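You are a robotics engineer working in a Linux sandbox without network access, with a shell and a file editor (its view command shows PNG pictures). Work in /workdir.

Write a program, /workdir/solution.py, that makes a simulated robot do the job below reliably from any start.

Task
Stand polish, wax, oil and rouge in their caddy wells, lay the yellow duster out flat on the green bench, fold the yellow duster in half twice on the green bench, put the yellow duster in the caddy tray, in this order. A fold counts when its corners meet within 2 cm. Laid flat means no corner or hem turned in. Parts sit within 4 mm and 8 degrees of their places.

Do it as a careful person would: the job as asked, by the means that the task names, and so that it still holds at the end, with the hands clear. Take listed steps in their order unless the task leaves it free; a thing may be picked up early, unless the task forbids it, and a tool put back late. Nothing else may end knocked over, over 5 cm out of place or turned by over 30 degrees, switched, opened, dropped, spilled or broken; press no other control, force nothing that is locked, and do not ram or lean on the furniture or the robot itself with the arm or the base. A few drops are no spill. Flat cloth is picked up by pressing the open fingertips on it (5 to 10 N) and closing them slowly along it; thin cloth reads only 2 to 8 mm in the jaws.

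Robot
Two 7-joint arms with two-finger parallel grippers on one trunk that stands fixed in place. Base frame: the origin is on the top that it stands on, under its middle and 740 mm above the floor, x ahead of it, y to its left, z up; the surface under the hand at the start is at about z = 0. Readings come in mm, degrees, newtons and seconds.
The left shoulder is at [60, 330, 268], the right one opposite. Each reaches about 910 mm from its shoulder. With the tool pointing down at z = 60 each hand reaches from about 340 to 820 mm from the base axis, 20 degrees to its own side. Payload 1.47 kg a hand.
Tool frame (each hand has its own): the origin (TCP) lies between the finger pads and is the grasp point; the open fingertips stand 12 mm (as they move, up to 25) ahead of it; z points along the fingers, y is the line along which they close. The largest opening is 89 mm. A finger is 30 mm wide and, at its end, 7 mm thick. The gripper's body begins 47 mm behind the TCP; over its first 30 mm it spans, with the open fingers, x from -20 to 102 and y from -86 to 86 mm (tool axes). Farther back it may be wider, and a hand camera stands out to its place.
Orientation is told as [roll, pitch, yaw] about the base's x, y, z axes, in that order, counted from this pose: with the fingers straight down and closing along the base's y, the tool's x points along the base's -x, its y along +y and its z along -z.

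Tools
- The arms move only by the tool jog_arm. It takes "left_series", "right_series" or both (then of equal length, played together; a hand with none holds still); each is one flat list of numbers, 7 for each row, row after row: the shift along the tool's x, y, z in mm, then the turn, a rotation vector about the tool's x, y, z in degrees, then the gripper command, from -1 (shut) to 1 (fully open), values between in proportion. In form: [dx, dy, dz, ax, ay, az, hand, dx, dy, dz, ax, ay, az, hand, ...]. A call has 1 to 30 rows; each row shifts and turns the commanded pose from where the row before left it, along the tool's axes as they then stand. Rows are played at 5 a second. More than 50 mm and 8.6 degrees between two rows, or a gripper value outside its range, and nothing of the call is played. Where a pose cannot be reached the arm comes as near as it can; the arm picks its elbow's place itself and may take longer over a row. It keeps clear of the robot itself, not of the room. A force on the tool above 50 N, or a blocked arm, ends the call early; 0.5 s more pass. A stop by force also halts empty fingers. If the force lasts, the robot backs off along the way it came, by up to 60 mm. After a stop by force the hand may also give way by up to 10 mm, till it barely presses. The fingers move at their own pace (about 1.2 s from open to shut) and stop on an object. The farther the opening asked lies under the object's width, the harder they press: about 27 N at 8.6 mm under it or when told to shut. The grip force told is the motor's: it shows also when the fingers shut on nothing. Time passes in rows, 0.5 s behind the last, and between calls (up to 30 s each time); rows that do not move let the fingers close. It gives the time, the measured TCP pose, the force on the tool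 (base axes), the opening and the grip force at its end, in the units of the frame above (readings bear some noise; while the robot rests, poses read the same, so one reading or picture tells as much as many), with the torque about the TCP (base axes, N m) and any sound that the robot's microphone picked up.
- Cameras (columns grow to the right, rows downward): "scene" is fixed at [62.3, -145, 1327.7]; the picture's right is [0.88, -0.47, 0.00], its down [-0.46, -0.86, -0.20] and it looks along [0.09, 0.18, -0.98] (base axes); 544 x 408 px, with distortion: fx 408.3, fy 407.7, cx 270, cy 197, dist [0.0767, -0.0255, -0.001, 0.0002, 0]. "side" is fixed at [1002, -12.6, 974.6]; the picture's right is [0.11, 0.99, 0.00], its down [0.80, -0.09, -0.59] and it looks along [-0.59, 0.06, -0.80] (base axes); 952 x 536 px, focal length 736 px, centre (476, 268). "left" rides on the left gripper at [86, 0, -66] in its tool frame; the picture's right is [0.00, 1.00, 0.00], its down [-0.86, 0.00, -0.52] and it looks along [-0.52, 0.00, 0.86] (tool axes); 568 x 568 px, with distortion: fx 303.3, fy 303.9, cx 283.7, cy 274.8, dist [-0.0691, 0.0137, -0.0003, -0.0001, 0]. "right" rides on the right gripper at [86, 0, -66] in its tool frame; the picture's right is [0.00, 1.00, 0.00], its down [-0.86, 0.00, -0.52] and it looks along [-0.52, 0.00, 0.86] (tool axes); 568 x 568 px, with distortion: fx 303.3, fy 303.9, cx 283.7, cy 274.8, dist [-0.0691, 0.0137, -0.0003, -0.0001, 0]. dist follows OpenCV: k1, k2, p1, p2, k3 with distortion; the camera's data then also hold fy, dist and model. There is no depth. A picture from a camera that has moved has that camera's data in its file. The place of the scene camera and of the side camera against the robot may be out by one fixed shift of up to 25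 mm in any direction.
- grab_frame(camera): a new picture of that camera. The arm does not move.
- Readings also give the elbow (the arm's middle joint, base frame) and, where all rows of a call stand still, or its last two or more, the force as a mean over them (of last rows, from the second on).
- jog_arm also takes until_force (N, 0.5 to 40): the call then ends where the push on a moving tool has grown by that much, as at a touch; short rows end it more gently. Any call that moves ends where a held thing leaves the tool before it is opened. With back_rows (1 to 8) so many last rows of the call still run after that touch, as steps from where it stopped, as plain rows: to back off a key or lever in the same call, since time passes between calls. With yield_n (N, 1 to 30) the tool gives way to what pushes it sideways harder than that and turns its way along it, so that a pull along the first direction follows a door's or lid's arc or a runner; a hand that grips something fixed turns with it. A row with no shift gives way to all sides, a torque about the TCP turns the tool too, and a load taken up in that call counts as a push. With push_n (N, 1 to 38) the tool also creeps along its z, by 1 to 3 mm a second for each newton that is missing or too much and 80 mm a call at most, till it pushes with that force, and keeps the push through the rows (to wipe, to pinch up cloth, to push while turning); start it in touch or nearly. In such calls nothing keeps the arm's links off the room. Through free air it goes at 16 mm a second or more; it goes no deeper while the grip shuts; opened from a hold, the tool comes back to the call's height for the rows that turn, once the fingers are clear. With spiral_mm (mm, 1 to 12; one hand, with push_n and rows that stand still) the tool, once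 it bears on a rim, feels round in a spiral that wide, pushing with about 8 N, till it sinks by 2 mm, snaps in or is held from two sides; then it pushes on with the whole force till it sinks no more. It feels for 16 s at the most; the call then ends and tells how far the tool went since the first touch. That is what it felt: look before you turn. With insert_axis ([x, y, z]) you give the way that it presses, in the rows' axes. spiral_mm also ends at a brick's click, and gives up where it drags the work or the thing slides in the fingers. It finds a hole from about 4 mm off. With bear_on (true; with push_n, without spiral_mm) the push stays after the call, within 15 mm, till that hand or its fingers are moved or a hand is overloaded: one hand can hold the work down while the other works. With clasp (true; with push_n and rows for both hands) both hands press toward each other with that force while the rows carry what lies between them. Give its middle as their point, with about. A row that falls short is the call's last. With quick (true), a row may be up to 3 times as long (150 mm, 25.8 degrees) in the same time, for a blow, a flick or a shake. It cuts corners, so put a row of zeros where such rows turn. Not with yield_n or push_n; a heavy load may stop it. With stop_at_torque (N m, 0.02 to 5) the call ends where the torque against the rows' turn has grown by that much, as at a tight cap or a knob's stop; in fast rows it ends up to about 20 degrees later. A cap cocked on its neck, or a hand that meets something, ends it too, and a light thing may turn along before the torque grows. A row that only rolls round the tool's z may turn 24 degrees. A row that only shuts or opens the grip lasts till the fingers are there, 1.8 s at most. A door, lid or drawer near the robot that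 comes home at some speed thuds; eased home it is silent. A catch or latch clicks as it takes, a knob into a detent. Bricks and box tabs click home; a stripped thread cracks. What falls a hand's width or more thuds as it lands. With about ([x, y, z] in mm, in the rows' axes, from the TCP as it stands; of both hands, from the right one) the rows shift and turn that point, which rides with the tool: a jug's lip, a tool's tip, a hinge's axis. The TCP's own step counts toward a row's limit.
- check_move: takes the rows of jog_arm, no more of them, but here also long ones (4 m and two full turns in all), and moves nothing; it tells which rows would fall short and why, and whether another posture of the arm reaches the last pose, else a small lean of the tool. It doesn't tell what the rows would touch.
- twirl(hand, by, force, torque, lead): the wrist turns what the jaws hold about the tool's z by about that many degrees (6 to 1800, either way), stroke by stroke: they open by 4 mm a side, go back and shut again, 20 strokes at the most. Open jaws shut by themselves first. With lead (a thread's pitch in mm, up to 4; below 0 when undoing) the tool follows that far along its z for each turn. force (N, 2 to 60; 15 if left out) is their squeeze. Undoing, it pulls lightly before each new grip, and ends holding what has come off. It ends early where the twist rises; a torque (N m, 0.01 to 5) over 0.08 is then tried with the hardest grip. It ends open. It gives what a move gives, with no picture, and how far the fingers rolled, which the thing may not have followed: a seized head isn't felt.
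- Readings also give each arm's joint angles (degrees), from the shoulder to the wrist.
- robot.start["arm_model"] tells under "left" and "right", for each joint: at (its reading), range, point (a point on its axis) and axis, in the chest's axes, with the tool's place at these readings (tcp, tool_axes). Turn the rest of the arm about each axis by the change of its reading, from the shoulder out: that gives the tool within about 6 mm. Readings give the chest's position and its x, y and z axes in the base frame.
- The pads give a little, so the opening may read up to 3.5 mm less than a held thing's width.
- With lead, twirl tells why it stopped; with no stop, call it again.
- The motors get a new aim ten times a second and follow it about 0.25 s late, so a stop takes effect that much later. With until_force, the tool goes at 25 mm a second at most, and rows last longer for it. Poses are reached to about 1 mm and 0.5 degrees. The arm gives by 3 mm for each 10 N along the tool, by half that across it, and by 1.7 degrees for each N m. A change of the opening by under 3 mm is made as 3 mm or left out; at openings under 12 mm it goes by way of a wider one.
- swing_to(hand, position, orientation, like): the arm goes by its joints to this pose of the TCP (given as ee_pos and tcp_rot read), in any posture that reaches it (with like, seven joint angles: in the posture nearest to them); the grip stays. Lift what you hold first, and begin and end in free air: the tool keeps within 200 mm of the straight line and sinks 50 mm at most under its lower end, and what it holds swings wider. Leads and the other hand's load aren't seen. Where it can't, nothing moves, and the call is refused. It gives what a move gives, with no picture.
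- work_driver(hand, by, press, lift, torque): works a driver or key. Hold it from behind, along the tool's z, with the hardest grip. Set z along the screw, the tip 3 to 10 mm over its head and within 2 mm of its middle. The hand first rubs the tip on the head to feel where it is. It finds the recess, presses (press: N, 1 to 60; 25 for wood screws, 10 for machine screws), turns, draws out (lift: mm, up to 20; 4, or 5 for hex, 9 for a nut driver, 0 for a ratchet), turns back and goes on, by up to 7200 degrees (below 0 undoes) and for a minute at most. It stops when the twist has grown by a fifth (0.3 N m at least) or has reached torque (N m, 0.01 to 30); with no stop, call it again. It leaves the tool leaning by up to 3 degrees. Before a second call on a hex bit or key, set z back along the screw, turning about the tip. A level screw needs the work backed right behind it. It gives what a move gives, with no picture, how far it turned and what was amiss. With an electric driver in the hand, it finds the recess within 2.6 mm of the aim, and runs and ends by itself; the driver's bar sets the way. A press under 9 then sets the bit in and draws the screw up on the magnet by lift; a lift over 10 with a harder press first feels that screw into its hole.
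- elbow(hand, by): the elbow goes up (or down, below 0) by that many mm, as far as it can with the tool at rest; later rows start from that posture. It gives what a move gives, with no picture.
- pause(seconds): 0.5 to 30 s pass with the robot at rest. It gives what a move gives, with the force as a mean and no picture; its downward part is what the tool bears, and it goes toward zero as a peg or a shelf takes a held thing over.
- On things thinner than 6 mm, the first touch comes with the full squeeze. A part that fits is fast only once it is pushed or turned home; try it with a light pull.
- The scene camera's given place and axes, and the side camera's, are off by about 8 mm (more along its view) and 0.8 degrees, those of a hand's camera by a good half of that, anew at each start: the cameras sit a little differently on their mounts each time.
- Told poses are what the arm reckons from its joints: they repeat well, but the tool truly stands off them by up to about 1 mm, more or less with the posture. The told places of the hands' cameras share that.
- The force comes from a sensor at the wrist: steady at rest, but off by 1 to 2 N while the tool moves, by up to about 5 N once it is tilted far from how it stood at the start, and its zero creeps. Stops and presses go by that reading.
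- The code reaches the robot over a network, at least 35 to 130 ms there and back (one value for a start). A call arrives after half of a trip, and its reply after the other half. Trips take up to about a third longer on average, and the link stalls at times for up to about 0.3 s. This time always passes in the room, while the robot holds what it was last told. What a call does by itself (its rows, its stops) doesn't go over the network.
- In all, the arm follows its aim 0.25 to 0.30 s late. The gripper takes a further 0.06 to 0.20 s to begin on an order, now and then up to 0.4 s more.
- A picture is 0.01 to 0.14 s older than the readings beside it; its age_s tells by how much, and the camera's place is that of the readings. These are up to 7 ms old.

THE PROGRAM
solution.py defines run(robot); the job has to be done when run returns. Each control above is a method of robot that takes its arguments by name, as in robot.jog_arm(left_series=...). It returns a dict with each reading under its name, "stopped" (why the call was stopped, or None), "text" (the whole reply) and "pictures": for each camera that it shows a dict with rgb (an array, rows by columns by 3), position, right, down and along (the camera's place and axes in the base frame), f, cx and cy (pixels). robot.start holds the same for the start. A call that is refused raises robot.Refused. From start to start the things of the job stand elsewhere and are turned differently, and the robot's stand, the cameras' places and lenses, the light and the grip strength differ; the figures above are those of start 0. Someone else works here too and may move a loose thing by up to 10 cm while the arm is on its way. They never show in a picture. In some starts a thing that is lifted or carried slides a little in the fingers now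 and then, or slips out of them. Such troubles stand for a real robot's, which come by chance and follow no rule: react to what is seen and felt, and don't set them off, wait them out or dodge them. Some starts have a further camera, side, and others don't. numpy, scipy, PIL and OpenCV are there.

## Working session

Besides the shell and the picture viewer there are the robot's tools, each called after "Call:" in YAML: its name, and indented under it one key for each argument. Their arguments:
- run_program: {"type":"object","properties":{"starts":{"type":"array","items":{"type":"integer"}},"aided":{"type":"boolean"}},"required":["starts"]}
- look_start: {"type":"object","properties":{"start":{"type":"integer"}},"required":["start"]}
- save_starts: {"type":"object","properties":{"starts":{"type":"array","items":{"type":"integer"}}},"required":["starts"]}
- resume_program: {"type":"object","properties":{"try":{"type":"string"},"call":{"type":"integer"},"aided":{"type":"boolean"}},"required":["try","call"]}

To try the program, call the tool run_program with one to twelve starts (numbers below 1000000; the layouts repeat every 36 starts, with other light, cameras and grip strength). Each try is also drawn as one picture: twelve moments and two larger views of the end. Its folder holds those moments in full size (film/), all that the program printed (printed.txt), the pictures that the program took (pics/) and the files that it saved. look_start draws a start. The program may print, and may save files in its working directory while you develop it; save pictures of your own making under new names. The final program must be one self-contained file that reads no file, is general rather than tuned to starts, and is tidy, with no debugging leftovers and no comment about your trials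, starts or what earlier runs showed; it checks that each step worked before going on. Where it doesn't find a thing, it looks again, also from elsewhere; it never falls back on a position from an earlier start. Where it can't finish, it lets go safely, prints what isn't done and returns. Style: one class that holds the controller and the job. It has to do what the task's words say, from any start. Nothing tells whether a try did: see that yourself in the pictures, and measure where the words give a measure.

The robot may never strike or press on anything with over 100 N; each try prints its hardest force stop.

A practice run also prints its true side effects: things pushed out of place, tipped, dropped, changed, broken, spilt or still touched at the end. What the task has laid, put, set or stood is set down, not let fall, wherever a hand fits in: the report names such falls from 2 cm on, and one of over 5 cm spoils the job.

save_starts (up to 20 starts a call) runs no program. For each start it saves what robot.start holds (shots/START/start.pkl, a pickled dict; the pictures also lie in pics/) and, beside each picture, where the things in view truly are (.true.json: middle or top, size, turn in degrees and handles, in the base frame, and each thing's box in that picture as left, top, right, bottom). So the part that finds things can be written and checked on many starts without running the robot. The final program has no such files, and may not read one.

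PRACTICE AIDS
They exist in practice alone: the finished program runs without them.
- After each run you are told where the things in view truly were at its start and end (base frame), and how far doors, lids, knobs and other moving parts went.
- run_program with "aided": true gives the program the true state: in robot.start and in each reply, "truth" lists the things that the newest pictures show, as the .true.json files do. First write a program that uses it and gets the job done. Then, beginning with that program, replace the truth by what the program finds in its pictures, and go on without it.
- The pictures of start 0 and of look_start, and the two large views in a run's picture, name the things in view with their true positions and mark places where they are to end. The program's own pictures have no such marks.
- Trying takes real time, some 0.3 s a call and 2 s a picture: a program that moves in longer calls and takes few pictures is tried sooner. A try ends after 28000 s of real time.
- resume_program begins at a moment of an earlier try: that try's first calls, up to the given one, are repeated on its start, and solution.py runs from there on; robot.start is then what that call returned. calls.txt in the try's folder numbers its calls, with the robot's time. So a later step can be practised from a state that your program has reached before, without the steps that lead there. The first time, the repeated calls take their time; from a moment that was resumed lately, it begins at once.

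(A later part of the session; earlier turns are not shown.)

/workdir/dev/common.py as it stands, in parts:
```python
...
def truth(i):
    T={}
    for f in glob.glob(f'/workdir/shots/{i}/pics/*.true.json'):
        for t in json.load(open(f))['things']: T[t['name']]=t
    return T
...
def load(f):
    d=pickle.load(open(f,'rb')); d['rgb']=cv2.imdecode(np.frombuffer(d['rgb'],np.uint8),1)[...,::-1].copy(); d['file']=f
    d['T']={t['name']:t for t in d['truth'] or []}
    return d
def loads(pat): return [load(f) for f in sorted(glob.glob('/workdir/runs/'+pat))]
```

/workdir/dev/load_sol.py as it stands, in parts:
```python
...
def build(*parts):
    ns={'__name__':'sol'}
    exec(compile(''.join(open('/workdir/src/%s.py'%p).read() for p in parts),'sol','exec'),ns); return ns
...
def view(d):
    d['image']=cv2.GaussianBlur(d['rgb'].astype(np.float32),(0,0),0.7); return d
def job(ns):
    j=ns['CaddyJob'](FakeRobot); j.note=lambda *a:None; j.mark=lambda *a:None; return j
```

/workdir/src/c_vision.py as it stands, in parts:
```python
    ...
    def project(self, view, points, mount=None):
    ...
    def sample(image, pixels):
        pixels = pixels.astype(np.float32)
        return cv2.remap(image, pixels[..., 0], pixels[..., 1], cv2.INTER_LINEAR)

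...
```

```bash
cd /workdir; cat dev/common.py dev/load_sol.py dev/t_col.py dev/pk.py; cat exp/e2.py; cat exp/base.py | head -80
```

```text
import pickle, json, glob, os, numpy as np, cv2
from PIL import Image
def start(i): return pickle.load(open(f'/workdir/shots/{i}/start.pkl','rb'))
def truth(i):
    T={}
    for f in glob.glob(f'/workdir/shots/{i}/pics/*.true.json'):
        for t in json.load(open(f))['things']: T[t['name']]=t
    return T
def sheet(ims,cols,path,scale=1.0):
    ims=[cv2.resize(i,None,fx=scale,fy=scale,interpolation=cv2.INTER_AREA if scale<1 else cv2.INTER_CUBIC) for i in ims]
    h=max(i.shape[0] for i in ims); w=max(i.shape[1] for i in ims)
    rows=(len(ims)+cols-1)//cols
    S=np.zeros((rows*h,cols*w,3),np.uint8)
    for k,i in enumerate(ims):
        if i.ndim==2: i=np.dstack([i]*3)
        S[k//cols*h:k//cols*h+i.shape[0],k%cols*w:k%cols*w+i.shape[1]]=i
    Image.fromarray(S).save(path)
from scipy.spatial.transform import Rotation
DOWN=np.diag([-1.,1,-1])
def rot(v): return Rotation.from_rotvec(np.asarray(v,float),degrees=True).as_matrix()
def project(p,P):
    C=np.array([p['right'],p['down'],p['along']]); q=(P-p['position'])@C.T
    x=q[...,0]/q[...,2];y=q[...,1]/q[...,2]
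    d=p.get('dist'); 
    if d is None: d=[0]*5
    r=x*x+y*y;k=1+r*(d[0]+r*(d[1]+r*d[4]))
    u=x*k+2*d[2]*x*y+d[3]*(r+2*x*x);v=y*k+d[2]*(r+2*y*y)+2*d[3]*x*y
    return np.stack([p['f']*u+p['cx'],p.get('fy',p['f'])*v+p['cy']],-1)
def ortho(p,x0,x1,y0,y1,z,res=1.0):
    X,Y=np.meshgrid(np.arange(x0,x1,res),np.arange(y0,y1,res),indexing='ij')
    uv=project(p,np.stack([X,Y,X*0+z],-1)).astype(np.float32)
    return cv2.remap(p['rgb'],uv[...,0],uv[...,1],cv2.INTER_CUBIC)
def load(f):
    d=pickle.load(open(f,'rb')); d['rgb']=cv2.imdecode(np.frombuffer(d['rgb'],np.uint8),1)[...,::-1].copy(); d['file']=f
    d['T']={t['name']:t for t in d['truth'] or []}
    return d
def loads(pat): return [load(f) for f in sorted(glob.glob('/workdir/runs/'+pat))]
import sys; sys.path[:0]=['/workdir/dev']
from common import *
def build(*parts):
    ns={'__name__':'sol'}
    exec(compile(''.join(open('/workdir/src/%s.py'%p).read() for p in parts),'sol','exec'),ns); return ns
class FakeRobot:
    start=start(0)
    class Refused(Exception): pass
def view(d):
    d['image']=cv2.GaussianBlur(d['rgb'].astype(np.float32),(0,0),0.7); return d
def job(ns):
    j=ns['CaddyJob'](FakeRobot); j.note=lambda *a:None; j.mark=lambda *a:None; return j
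import sys; sys.path[:0]=['/workdir/dev']
from load_sol import *
ns=build('a_head','b_motion','c_vision'); j=job(ns); M=pickle.load(open('/workdir/dev/m005.pkl','rb'))
ds=[]
for s in (0,1,3,7,19,29,34):
    for d in loads('005_start%d/p*_left_s[123].pkl'%s): d['mount']=M[s]; d['s']=s; ds.append(d)
for r in sorted(glob.glob('/workdir/runs/016_start*')):
    s=int(r.split('start')[1]); m=loads('016_start%d/p0[01]*_left_look.pkl'%s)[0]['mount']
    for d in loads('016_start%d/p*_left_survey.pkl'%s): d['mount']=m; d['s']=s; ds.append(d)
pickle.dump(ds,open('/tmp/ds.pkl','wb'))
S={}
for d in ds:
    view(d); j.mount=d['mount']; T=truth(d['s']); eye,_=j.camera(d)
    im=d['image'][:340].reshape(-1,3); g=im[(im[:,1]>1.15*im[:,0])&(im[:,1]>im[:,2])]; bench=np.median(g,0)
    def add(k,P):
        px=j.project(d,np.array([[P]],float))
        if 5<px[0,0,0]<560 and 5<px[0,0,1]<335: S.setdefault(k,[]).append(j.sample(d['image'],px)[0,0]/bench*[60,88,76])
    S.setdefault('benchraw',[]).append(bench)
    def side(n,h,r):
        t=T[n]; c=np.array(t['centre'])-[0,0,t['size'][2]/2]; u=ns['unit']((eye-c)*[1,1,0]); 
        return c+u*r+[0,0,h] if t['tilt']<3 and (r==0 or np.linalg.norm((eye-c)[:2])>0.3*eye[2]) else [0,0,900]
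    add('lid',side('wax tin',50,0)); add('blue',side('brass polish bottle',60,19)); add('cap',side('brass polish bottle',95,0)); add('orange',side('small oil bottle',41,10))
    add('black',side('small oil bottle',64,0)); add('white',side('wax tin',39,24)); add('rouge',T['red rouge bar']['centre']); add('board',[520,215,9]); add('woodtop',[270,385,41]); add('tray',[430,351,14]); add('rim',[430,242,41]);add('wellfloor',[291,328,14]); add('cloth',T['yellow duster']['centre'])
    add('bench',[570,300,0]); add('bench',[200,200,0])
for k,v in S.items():
    v=np.array(v); R,G,B=v.T; q=lambda x:np.percentile(x,[3,20,50,80,97]).round(2).tolist()
    print('%-9s'%k,len(v),'G',q(G.round()),'R/G',q(R/G),'B/G',q(B/G), 'G-R' ,q((G-R).round()) if k in('lid','bench') else '')
import sys
sys.path.insert(0,'/workdir/dev')
from common import *
out,cols,sc=sys.argv[1],int(sys.argv[2]),float(sys.argv[3])
ims=[]
for p in sys.argv[4:]:
    for d in loads(p+'.pkl'):
        im=d['rgb'];f=d['file']
        if im.shape[1]==952: im=im[:,192:760]
        im=np.ascontiguousarray(im)
        cv2.putText(im,f.split('/')[3].replace('_start','s')+' '+os.path.basename(f)[1:-4],(5,25),0,0.8,(255,60,60),2); ims.append(im)
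sheet(ims,cols,'/workdir/viz/'+out+'.png',sc); print(len(ims))
def run(robot):
    b = Base(robot)
    T = {t["name"]: t for t in robot.start["truth"]}
    b.move({"left": [b.cam_pose([340, 210, 500], [370, 210, 0], 20)], "right": [([330, -300, 330], tool(-90), None)]})
    b.snap("left", "s1")
    b.go("left", *b.cam_pose([400, 110, 400], [390, 240, 0], 100)); b.snap("left", "s2")
    b.go("left", *b.cam_pose([470, 260, 400], [380, 230, 0], 190)); b.snap("left", "s3")
    cad = np.array(T["oak polishing caddy"]["centre"][:2])
    b.go("left", *b.cam_pose([cad[0] - 70, cad[1] - 20, 250], [cad[0] - 80, cad[1], 41], 150)); b.snap("left", "s4")
    items = [("brass polish bottle", -85, 55, 38, 90), ("wax tin", -23, 46, 48, 90), ("small oil bottle", 29, 55, 20, 90), ("red rouge bar", 84, 58, 24, 90)]
    for name, v, gh, w, pyaw in items:
        t = b.tr(name) or T[name]
        c = np.array(t["centre"]); key = name.split()[-2] if "wax" not in name else "wax"
        if t["tilt"] > 45:
            for yaw in (60, 150):
                e = c[:2] - 70 * np.array([np.cos(np.radians(yaw)), np.sin(np.radians(yaw))])
                b.go("left", *b.cam_pose([max(e[0], 260), min(e[1], 160), 270], c, yaw)); b.snap("left", key + "_lying")
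            continue
        others = [np.array((b.tr(n) or T[n])["centre"][:2]) for n, *_ in items if n != name]
        yaws = np.arange(60, 240, 10.0) if key != "rouge" else np.array([(t["yaw"] - 60) % 180 + 60])
        def room(y):
            d = np.array([-np.sin(np.radians(y)), np.cos(np.radians(y))])
            return min(70, min(np.linalg.norm(c[:2] + s * (w / 2 + 15) * d - o) for s in (-1, 1) for o in others)) - abs(y - 90) * 0.01
        yaw = max(yaws, key=room)
        b.go("left", [c[0], c[1], 190], tool(yaw + 60), FULL); b.snap("left", key + "_near1")
        b.go("left", [c[0], c[1], 140], tool(yaw)); b.snap("left", key + "_near2")
        foot = c[2] - t["size"][2] / 2
        b.move({"left": [(None, None, w + 24, 2), ([c[0], c[1], foot + gh], None, None), (None, None, w - 8, 4), (None, None, None, 2)]}, step=25)
        b.log(key, "grip", b.now["left_opening"], b.now["left_finger_force"], b.pos("left"))
        wx, wy = cad[0] - 110, cad[1] + v
        b.move({"left": [([c[0], c[1], gh + 125], None, None), ([wx, wy, gh + 125], tool(pyaw + 180 * (key == "polish" and 0)), None), ([wx, wy, gh + 41 + 12], None, None)]})
        b.snap("left", key + "_held"); b.log(key, "held", b.tr(name), b.pos("left"), b.now["left_joint angles"], b.now["left_elbow"])
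        r = b.go("left", [wx, wy, gh + 8], until_force=4, step=5)
        b.log(key, "down", b.pos("left"), "foot", b.pos("left")[2] - gh, b.force("left"), r["stopped"])
        if b.pos("left")[2] - gh > 37:
            r = b.move({"left": [(None, None, None, 3)]}, push_n=8, spiral_mm=4)
            b.log(key, "spiral", b.pos("left"), "foot", b.pos("left")[2] - gh, b.force("left"), r["stopped"], r["text"].split("\n")[-2:])
        p = b.pos("left")
        b.move({"left": [(None, None, w + 16, 3), ([p[0], p[1], 170], None, None)]})
        b.snap("left", key + "_placed"); b.log(key, "placed", b.tr(name))
import numpy as np, cv2, time, pickle
from scipy.spatial.transform import Rotation

HANDS = ("left", "right")
DOWN = np.diag([-1.0, 1.0, -1.0])
SHOULDER = {"left": np.array([60.0, 330.0]), "right": np.array([60.0, -330.0])}
FULL = 88.7

def rot(v):
    return Rotation.from_rotvec(np.asarray(v, float), degrees=True).as_matrix()

def tool(yaw=0.0, pitch=0.0, roll=0.0):
    """pitch>0 swings the fingers toward the camera side (camera then looks more straight down)."""
    return rot([0, 0, yaw]) @ rot([0, pitch, 0]) @ rot([roll, 0, 0]) @ DOWN

class Base:
    def __init__(self, robot):
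        self.robot = robot
        self.now = dict(robot.start)
        self.grip = {h: FULL if robot.start[h + "_opening"] > 80 else (0 if robot.start[h + "_opening"] < 10 else robot.start[h + "_opening"]) for h in HANDS}
        self.n = 0
        self.t0 = time.time()
    def call(self, name, **kw):
        r = getattr(self.robot, name)(**kw)
        self.n += 1
        self.now.update(r)
        return r
    def log(self, *a):
        print("[%d %.0fs %.0fr]" % (self.n, self.now["t"], time.time() - self.t0), *a, file=open("log.txt", "a"))
    def pos(self, h): return np.array(self.now[h + "_ee_pos"], float)
    def ori(self, h): return Rotation.from_euler("xyz", self.now[h + "_tcp_rot"], degrees=True).as_matrix() @ DOWN
    def force(self, h): return np.array(self.now[h + "_wrist_force"], float)
    @staticmethod
    def split(R):
        z = -R[:, 2]
        axis = np.cross([0, 0, 1.0], z)
        s = np.linalg.norm(axis)
        swing = axis / max(s, 1e-9) * np.degrees(np.arctan2(s, z[2]))
        T = rot(-swing) @ R @ DOWN
        return swing, np.degrees(np.arctan2(T[1, 0], T[0, 0]))
    @staticmethod
    def azimuth(h, p, R):
        w = p - 247 * R[:, 2]
        d = w[:2] - SHOULDER[h]
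        return np.degrees(np.arctan2(d[1], d[0]))
    @staticmethod
    def elbow_back(h, p, R):
        w = p - 247 * R[:, 2] - np.r_[SHOULDER[h], 268]
        out = np.r_[w[:2], 0] / np.linalg.norm(w[:2])
        side = out - R[:, 2] * (out @ R[:, 2])
        w = w - 76 * side / max(np.linalg.norm(side), 1e-6)
        d = np.linalg.norm(w)
        a = np.arccos(np.clip((297.7 ** 2 + d * d - 351.2 ** 2) / (2 * 297.7 * d), -1, 1)) + np.arctan2(w[2], w @ out)
        return np.degrees(a)
    def off_wall(self, h, p, R):
        p = np.array(p, float)
        out = np.r_[p[:2] - SHOULDER[h], 0]; out /= np.linalg.norm(out)
        while self.elbow_back(h, p, R) > 118: p = p + 2 * out
        return p
    def leg(self, h, p0, R0, p1, R1, j7, free):
        s0, y0 = self.split(R0); s1, y1 = self.split(R1)
        sign = 1 if h == "left" else -1
        daz = self.azimuth(h, p1, R1) - self.azimuth(h, p0, R0)
        dy = (y1 - y0 + 180) % 360 - 180
        if free and abs(dy) > 5:
            dy = min((dy, dy - 360, dy + 360), key=lambda d: max(abs(j7 + sign * (d - daz)) - 170, 0) * 10 + abs(d))
        def f(u):
            R = rot(s0 + u * (s1 - s0)) @ rot([0, 0, y0 + u * dy]) @ DOWN
            p = p0 + u * (p1 - p0)
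            return (self.off_wall(h, p, R) if 0 < u < 1 else p), R
        ang = np.hypot(dy, np.linalg.norm(s1 - s0)) * 1.0
        return f, np.linalg.norm(p1 - p0), ang, j7 + sign * (dy - daz)
    def rows(self, paths, step=45.0, turn=8.0, free=True):
        """paths: {hand: [(pos|None, R|None, grip|None[, rows]), ...]}"""
        cur = {h: [self.pos(h), self.ori(h), self.grip[h], self.now[h + "_joint angles"][6]] for h in paths}
        out = {h: [] for h in paths}
        for k in range(max(len(v) for v in paths.values())):
            legs, n = {}, 1
            for h, path in paths.items():
                w = tuple(path[k]) + (None,) * 3 if k < len(path) else (None,) * 4
```

```bash
cd /workdir; python3 - <<'E'
import json,glob
for s in range(36):
    f=glob.glob(f'shots/{s}/pics/*scene.true.json')[0]
    d=json.load(open(f))
    if s==1: print(json.dumps(d)[:3500])
E
ls runs | head -60; ls runs/005_start1
```

```text
{"time_s": 0.0, "things": [{"name": "small oil bottle", "centre": [512.0, 170.0, 53.0], "size": [20.0, 20.0, 88.0], "yaw": 90.0, "tilt": 0, "foot_top_z": [9.0, 97.0], "box": [233, 323, 241, 332]}, {"name": "brass polish bottle", "centre": [189.0, 266.0, 19.0], "size": [38.0, 38.0, 95.0], "yaw": -92.0, "tilt": 90, "foot_top_z": [-7.0, 45.0], "box": [285, 212, 303, 244]}, {"name": "wax tin", "centre": [370.0, 122.0, 34.0], "size": [48.0, 48.0, 50.0], "yaw": -56.0, "tilt": 0, "foot_top_z": [9.0, 59.0], "box": [225, 266, 243, 283]}, {"name": "red rouge bar", "centre": [347.0, 201.0, 44.0], "size": [36.0, 24.0, 70.0], "yaw": 137.0, "tilt": 0, "foot_top_z": [9.0, 79.0], "box": [254, 266, 269, 279]}, {"name": "yellow duster", "centre": [358.0, -112.0, 20.0], "corners": [[484.0, -137.0, 1.0], [412.0, -34.0, 17.0], [234.0, -83.0, 5.0], [340.0, -196.0, 28.0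]], "top_z": 67.0, "own_corners": [[397.0, -68.0, 1.0], [484.0, -137.0, 1.0], [281.0, -73.0, 38.0], [268.0, -52.0, 1.0]], "lies_open": 0.22, "box": [133, 215, 191, 288]}, {"name": "green bench", "top": [200.0, 195.0, 0.0], "size": [1190.0, 790.0], "yaw": -90.0}, {"name": "caddy tray", "top": [429.0, 351.0, 14.0], "size": [210.0, 212.0], "yaw": 90.0}, {"name": "polishing board", "centre": [400.0, 295.0, 5.0], "size": [350.0, 300.0, 9.0], "yaw": 90.0, "tilt": 0, "foot_top_z": [0.0, 9.0], "box": [219, 236, 356, 365]}, {"name": "oak polishing caddy", "centre": [400.0, 351.0, 25.0], "size": [224.0, 284.0, 32.0], "yaw": 90.0, "tilt": 0, "foot_top_z": [9.0, 41.0], "box": [258, 248, 355, 364]}]}
003_start0
004_start0
004_start15
004_start2
004_start5
005_start0
005_start1
005_start19
005_start29
005_start3
005_start34
005_start4
005_start7
006_start0
006_start10
006_start15
006_start2
006_start21
006_start24
007_start0
007_start10
007_start15
007_start17
007_start18
007_start2
007_start21
007_start23
007_start25
007_start27
007_start31
007_start32
008_start0
008_start12
009_start0
009_start10
009_start15
009_start17
009_start18
009_start2
009_start21
009_start23
009_start25
009_start27
009_start31
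009_start32
010_start0
011_start0
012_start0
013_start0
014_start0
015_start0
016_start0
016_start10
016_start15
016_start17
016_start18
016_start2
016_start21
016_start23
016_start25
calls.txt
film
film.png
log.txt
p002_left_s1.pkl
p004_left_s2.pkl
p006_left_s3.pkl
p008_left_s4.pkl
p010_left_polish_lying.pkl
p012_left_polish_lying.pkl
p014_left_wax_near1.pkl
p016_left_wax_near2.pkl
p019_left_wax_held.pkl
p022_left_wax_placed.pkl
p024_left_oil_near1.pkl
p026_left_oil_near2.pkl
p029_left_oil_held.pkl
p032_left_oil_placed.pkl
p034_left_rouge_near1.pkl
p036_left_rouge_near2.pkl
p039_left_rouge_held.pkl
p043_left_rouge_placed.pkl
pics
printed.txt
solution.py
```

```bash
cd /workdir; python3 - <<'E'
import sys; sys.path[:0]=['dev']
from common import *
for s in range(36):
    T=truth(s)
    o=[]
    for n in ('brass polish bottle','wax tin','small oil bottle','red rouge bar'):
        t=T.get(n)
        o.append('%s y%4d t%2d'%(str([int(v) for v in t['centre']]).replace(' ',''),t['yaw'],t['tilt']) if t else '-')
    print('%2d'%s,int(T['oak polishing caddy']['centre'][1]),' | '.join('%-26s'%x for x in o), [int(v) for v in T['yellow duster']['centre'][:2]])
E
python3 dev/pk.py a 3 0.8 '005_start1/p00[246]*' '005_start7/p00[246]*'
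```

```text
 0 351 [258,191,57] y  72 t 0     | [365,142,34] y -80 t 0     | [512,170,53] y  90 t 0     | [310,186,44] y  95 t 0     [315, -111]
 1 351 [189,266,19] y -92 t90     | [370,122,34] y -56 t 0     | [512,170,53] y  90 t 0     | [347,201,44] y 137 t 0     [358, -112]
 2 351 [265,141,57] y-102 t 0     | [391,175,34] y 163 t 0     | [512,170,53] y  90 t 0     | [255,199,44] y -48 t 0     [359, -45]
 3 351 [352,49,19] y   4 t90      | [424,106,31] y  97 t17     | [512,170,53] y  90 t 0     | [411,173,44] y  69 t 0     [410, -100]
 4 301 [266,94,57] y  83 t 0      | [366,134,34] y-148 t 0     | [512,120,53] y  90 t 0     | [479,12,18] y -76 t90      [411, -175]
 5 301 [262,148,57] y -36 t 0     | [363,139,34] y -15 t 0     | [512,120,53] y  90 t 0     | [456,94,44] y -45 t 0      [333, -62]
 6 351 [381,195,57] y -48 t 0     | [366,106,31] y -33 t18     | [512,170,53] y  90 t 0     | [472,208,44] y  90 t 0     [413, -51]
 7 351 [188,167,19] y  90 t90     | [393,150,34] y -91 t 0     | [512,170,53] y  90 t 0     | [557,70,12] y  16 t90      [321, -2]
 8 351 [288,170,57] y  90 t 0     | [409,178,34] y 162 t 0     | [512,170,53] y  90 t 0     | [294,67,12] y -16 t90      [372, -47]
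 9 351 [312,166,57] y   8 t 0     | [378,155,34] y -71 t 0     | [512,170,53] y  90 t 0     | [471,59,18] y  -5 t90      [329, -42]
10 351 [333,182,57] y-152 t 0     | [446,186,34] y 157 t 0     | [512,170,53] y  90 t 0     | [549,156,44] y  97 t 0     [425, -92]
11 351 [450,175,57] y  58 t 0     | [289,186,34] y  74 t 0     | [512,170,53] y  90 t 0     | [337,64,12] y-177 t90      [321, -68]
12 351 [299,186,57] y-139 t 0     | [377,106,31] y-169 t18     | [512,170,53] y  90 t 0     | [483,124,44] y-130 t 0     [376, -21]
13 351 [366,156,57] y-159 t 0     | [533,103,30] y-108 t16     | [512,170,53] y  90 t 0     | [438,134,44] y -45 t 0     [378, -71]
14 301 [358,101,57] y -39 t 0     | [450,146,34] y-169 t 0     | [512,120,53] y  90 t 0     | [497,13,12] y 159 t90      [313, -73]
15 351 [285,143,57] y  84 t 0     | [384,145,34] y  14 t 0     | [512,170,53] y  90 t 0     | [447,135,44] y  71 t 0     [334, -107]
16 351 [262,147,57] y  60 t 0     | [377,197,34] y -95 t 0     | [512,170,53] y  90 t 0     | [487,70,12] y-166 t90      [396, -53]
17 351 [288,170,57] y  90 t 0     | [373,146,34] y  99 t 0     | [512,170,53] y  90 t 0     | [466,167,44] y -31 t 0     [314, -42]
18 351 [271,161,57] y 117 t 0     | [370,170,34] y  90 t 0     | [512,170,53] y  90 t 0     | [469,142,44] y  96 t 0     [319, -44]
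19 351 [336,57,19] y 178 t90      | [358,195,34] y -66 t 0     | [512,170,53] y  90 t 0     | [518,129,44] y  90 t 0     [366, -34]
20 351 [258,132,57] y -79 t 0     | [353,151,34] y  81 t 0     | [512,170,53] y  90 t 0     | [482,57,18] y   0 t90      [360, -9]
21 351 [258,174,57] y-136 t 0     | [354,173,34] y 117 t 0     | [512,170,53] y  90 t 0     | [500,122,44] y 157 t 0     [329, -67]
22 301 [269,93,57] y -72 t 0      | [341,138,34] y -32 t 0     | [512,120,53] y  90 t 0     | [413,143,44] y-114 t 0     [302, -84]
23 351 [256,150,57] y 175 t 0     | [368,127,34] y -49 t 0     | [512,170,53] y  90 t 0     | [448,170,44] y  90 t 0     [350, -22]
24 351 [308,195,57] y -31 t 0     | [270,127,34] y -74 t 0     | [512,170,53] y  90 t 0     | [375,187,44] y-133 t 0     [395, -42]
25 351 [373,194,57] y -50 t 0     | [358,124,34] y-169 t 0     | [512,170,53] y  90 t 0     | [434,185,44] y-103 t 0     [422, -89]
26 351 [264,149,57] y 107 t 0     | [366,136,34] y 170 t 0     | [512,170,53] y  90 t 0     | [478,67,18] y  68 t90      [387, -64]
27 351 [300,132,57] y -97 t 0     | [360,143,34] y  88 t 0     | [512,170,53] y  90 t 0     | [471,202,44] y -93 t 0     [421, -42]
28 351 [274,159,57] y -55 t 0     | [379,123,34] y  67 t 0     | [512,170,53] y  90 t 0     | [534,214,44] y 178 t 0     [391, -6]
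29 351 [303,55,19] y   2 t90      | [437,110,32] y -99 t23     | [512,170,53] y  90 t 0     | [467,174,44] y 175 t 0     [355, -49]
30 351 [223,52,19] y 155 t90      | [328,144,34] y -65 t 0     | [512,170,53] y  90 t 0     | [448,123,44] y 104 t 0     [381, -42]
31 351 [275,177,57] y 131 t 0     | [365,139,34] y -98 t 0     | [512,170,53] y  90 t 0     | [434,140,44] y -88 t 0     [343, -26]
32 351 [295,128,57] y-159 t 0     | [375,137,34] y-155 t 0     | [512,170,53] y  90 t 0     | [298,200,44] y-149 t 0     [329, -66]
33 351 [270,150,57] y-146 t 0     | [380,183,34] y  17 t 0     | [512,170,53] y  90 t 0     | [513,70,12] y-161 t90      [292, -76]
34 351 [205,54,19] y 176 t90      | [370,170,34] y  90 t 0     | [512,170,53] y  90 t 0     | [540,60,18] y 179 t90      [419, -53]
35 351 [273,127,57] y-153 t 0     | [544,104,30] y 119 t16     | [512,170,53] y  90 t 0     | [374,64,12] y 159 t90      [376, -112]
4
```

View /workdir/viz/a.png

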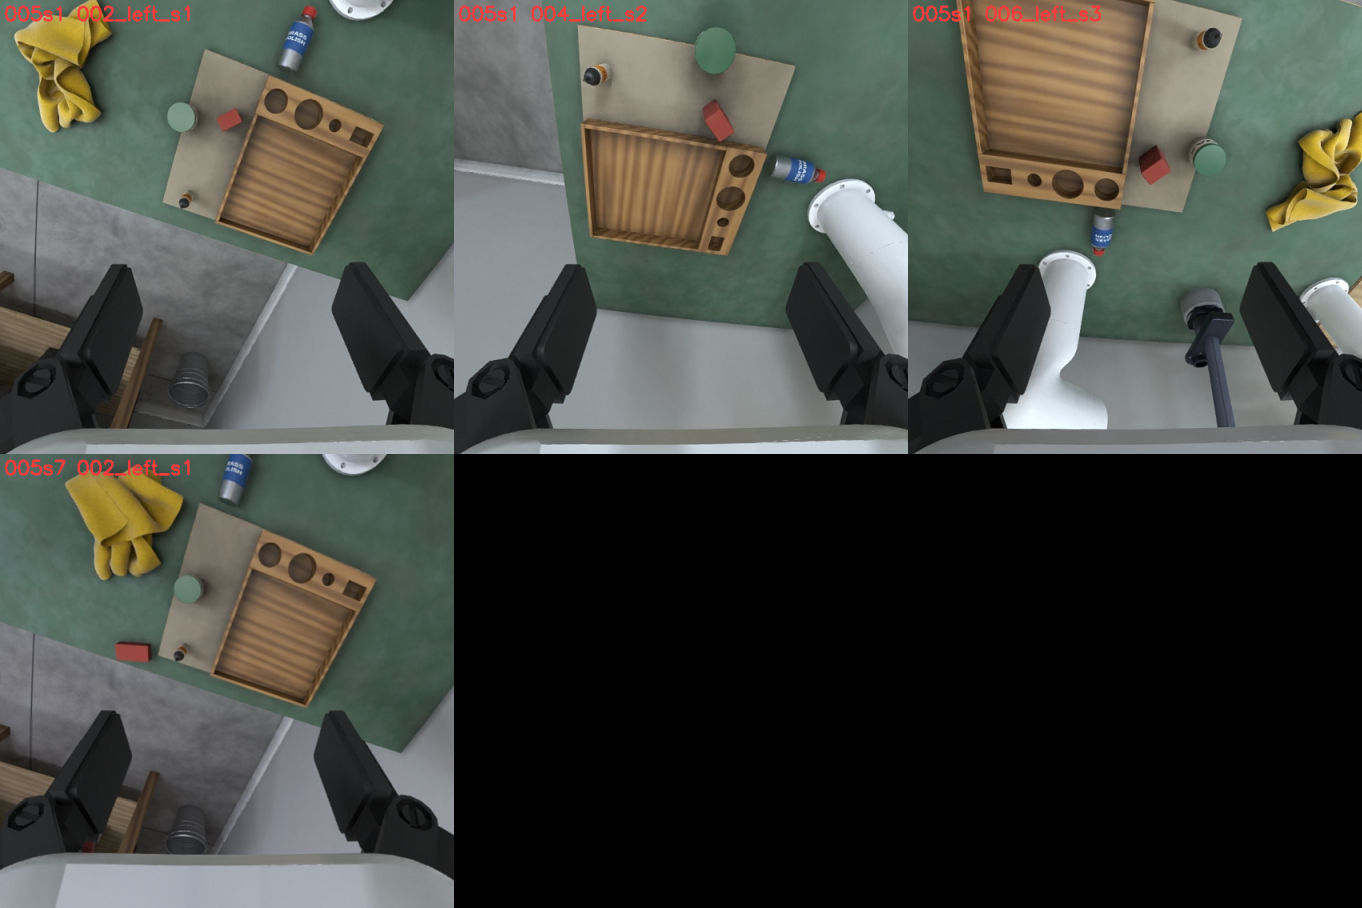

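```bash
cd /workdir; python3 - <<'E'
import sys; sys.path[:0]=['dev']
from load_sol import *
ns=build('a_head','b_motion','c_vision'); j=job(ns); M=pickle.load(open('/workdir/dev/m005.pkl','rb'))
for s in (0,1,3):
    j.mount=M[s]; o=[]
    for d in loads('005_start%d/p*_left_*.pkl'%s):
        view(d)
        P=np.array([[[x,y,14.] for x in range(340,520,6) for y in range(270,440,6)]]); px=j.project(d,P); ok=(px[0,:,0]>5)&(px[0,:,0]<560)&(px[0,:,1]>5)&(px[0,:,1]<330)
        P2=np.array([[[x,y,0.] for x in range(130,230,4) for y in range(100,230,6)]]); p2=j.project(d,P2); ok2=(p2[0,:,0]>5)&(p2[0,:,0]<560)&(p2[0,:,1]>5)&(p2[0,:,1]<330)
        o.append((d['tag'],np.median(j.sample(d['image'],px)[0][ok],0).astype(int).tolist() if ok.sum()>50 else None,np.median(j.sample(d['image'],p2)[0][ok2],0).astype(int).tolist() if ok2.sum()>50 else None))
    print(s,*o,sep='\n  ')
E
python3 dev/pk.py a 4 0.6 '005_start0/p*near2*' '005_start0/p*held*' '005_start3/p*lying*' '005_start3/p*wax_near*'
```

```text
0
  ('s1', [121, 96, 70], [77, 100, 90])
  ('s2', [104, 80, 56], [59, 77, 68])
  ('s3', [120, 95, 71], [66, 84, 76])
  ('s4', [127, 101, 77], [68, 86, 77])
  ('polish_near1', None, [63, 81, 73])
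  ('polish_near2', [122, 96, 70], [66, 83, 75])
  ('polish_held', [116, 89, 62], [65, 86, 76])
  ('polish_placed', [119, 91, 63], [65, 85, 76])
  ('wax_near1', [124, 96, 67], [63, 85, 75])
  ('wax_near2', [117, 89, 59], [60, 81, 73])
  ('wax_held', [129, 100, 70], None)
  ('wax_placed', [125, 96, 67], [69, 91, 81])
  ('oil_near1', [106, 81, 57], None)
  ('oil_near2', None, None)
  ('oil_held', [118, 92, 64], None)
  ('oil_placed', [127, 99, 70], None)
  ('rouge_near1', [126, 97, 68], [66, 86, 78])
  ('rouge_near2', [113, 86, 59], [61, 81, 72])
  ('rouge_held', [116, 90, 64], None)
  ('rouge_placed', [118, 93, 67], None)
1
  ('s1', [136, 106, 75], [85, 110, 97])
  ('s2', [141, 108, 74], [82, 108, 94])
  ('s3', [149, 119, 86], [84, 109, 95])
  ('s4', [156, 125, 92], [88, 114, 100])
  ('polish_lying', [132, 102, 69], [82, 106, 92])
  ('polish_lying', [135, 102, 67], [80, 103, 90])
  ('wax_near1', [132, 100, 66], [76, 102, 88])
  ('wax_near2', None, [77, 101, 88])
  ('wax_held', [154, 118, 81], None)
  ('wax_placed', [147, 113, 77], [84, 109, 95])
  ('oil_near1', [126, 96, 65], None)
  ('oil_near2', None, None)
  ('oil_held', [158, 123, 84], None)
  ('oil_placed', [147, 115, 79], None)
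  ('rouge_near1', [146, 114, 80], [74, 100, 86])
  ('rouge_near2', [139, 105, 70], [80, 106, 92])
  ('rouge_held', [158, 123, 86], None)
  ('rouge_placed', [155, 121, 85], None)
3
  ('s1', [111, 86, 63], [70, 90, 81])
  ('s2', [119, 91, 64], [67, 86, 77])
  ('s3', [121, 95, 70], [66, 85, 76])
  ('s4', [126, 99, 74], [66, 85, 76])
  ('polish_lying', None, [60, 78, 69])
  ('polish_lying', [112, 83, 56], [60, 80, 70])
  ('wax_near1', [105, 78, 53], None)
  ('wax_near2', None, [63, 83, 73])
  ('wax_held', [123, 93, 64], [66, 86, 77])
  ('wax_placed', [112, 85, 59], [62, 80, 71])
  ('oil_near1', [108, 81, 57], None)
  ('oil_near2', None, None)
  ('oil_held', [128, 98, 68], None)
  ('oil_placed', [126, 97, 68], None)
  ('rouge_near1', [104, 78, 53], [61, 80, 71])
  ('rouge_near2', None, [67, 90, 79])
  ('rouge_held', [121, 91, 65], None)
  ('rouge_placed', [122, 90, 65], None)
12
```

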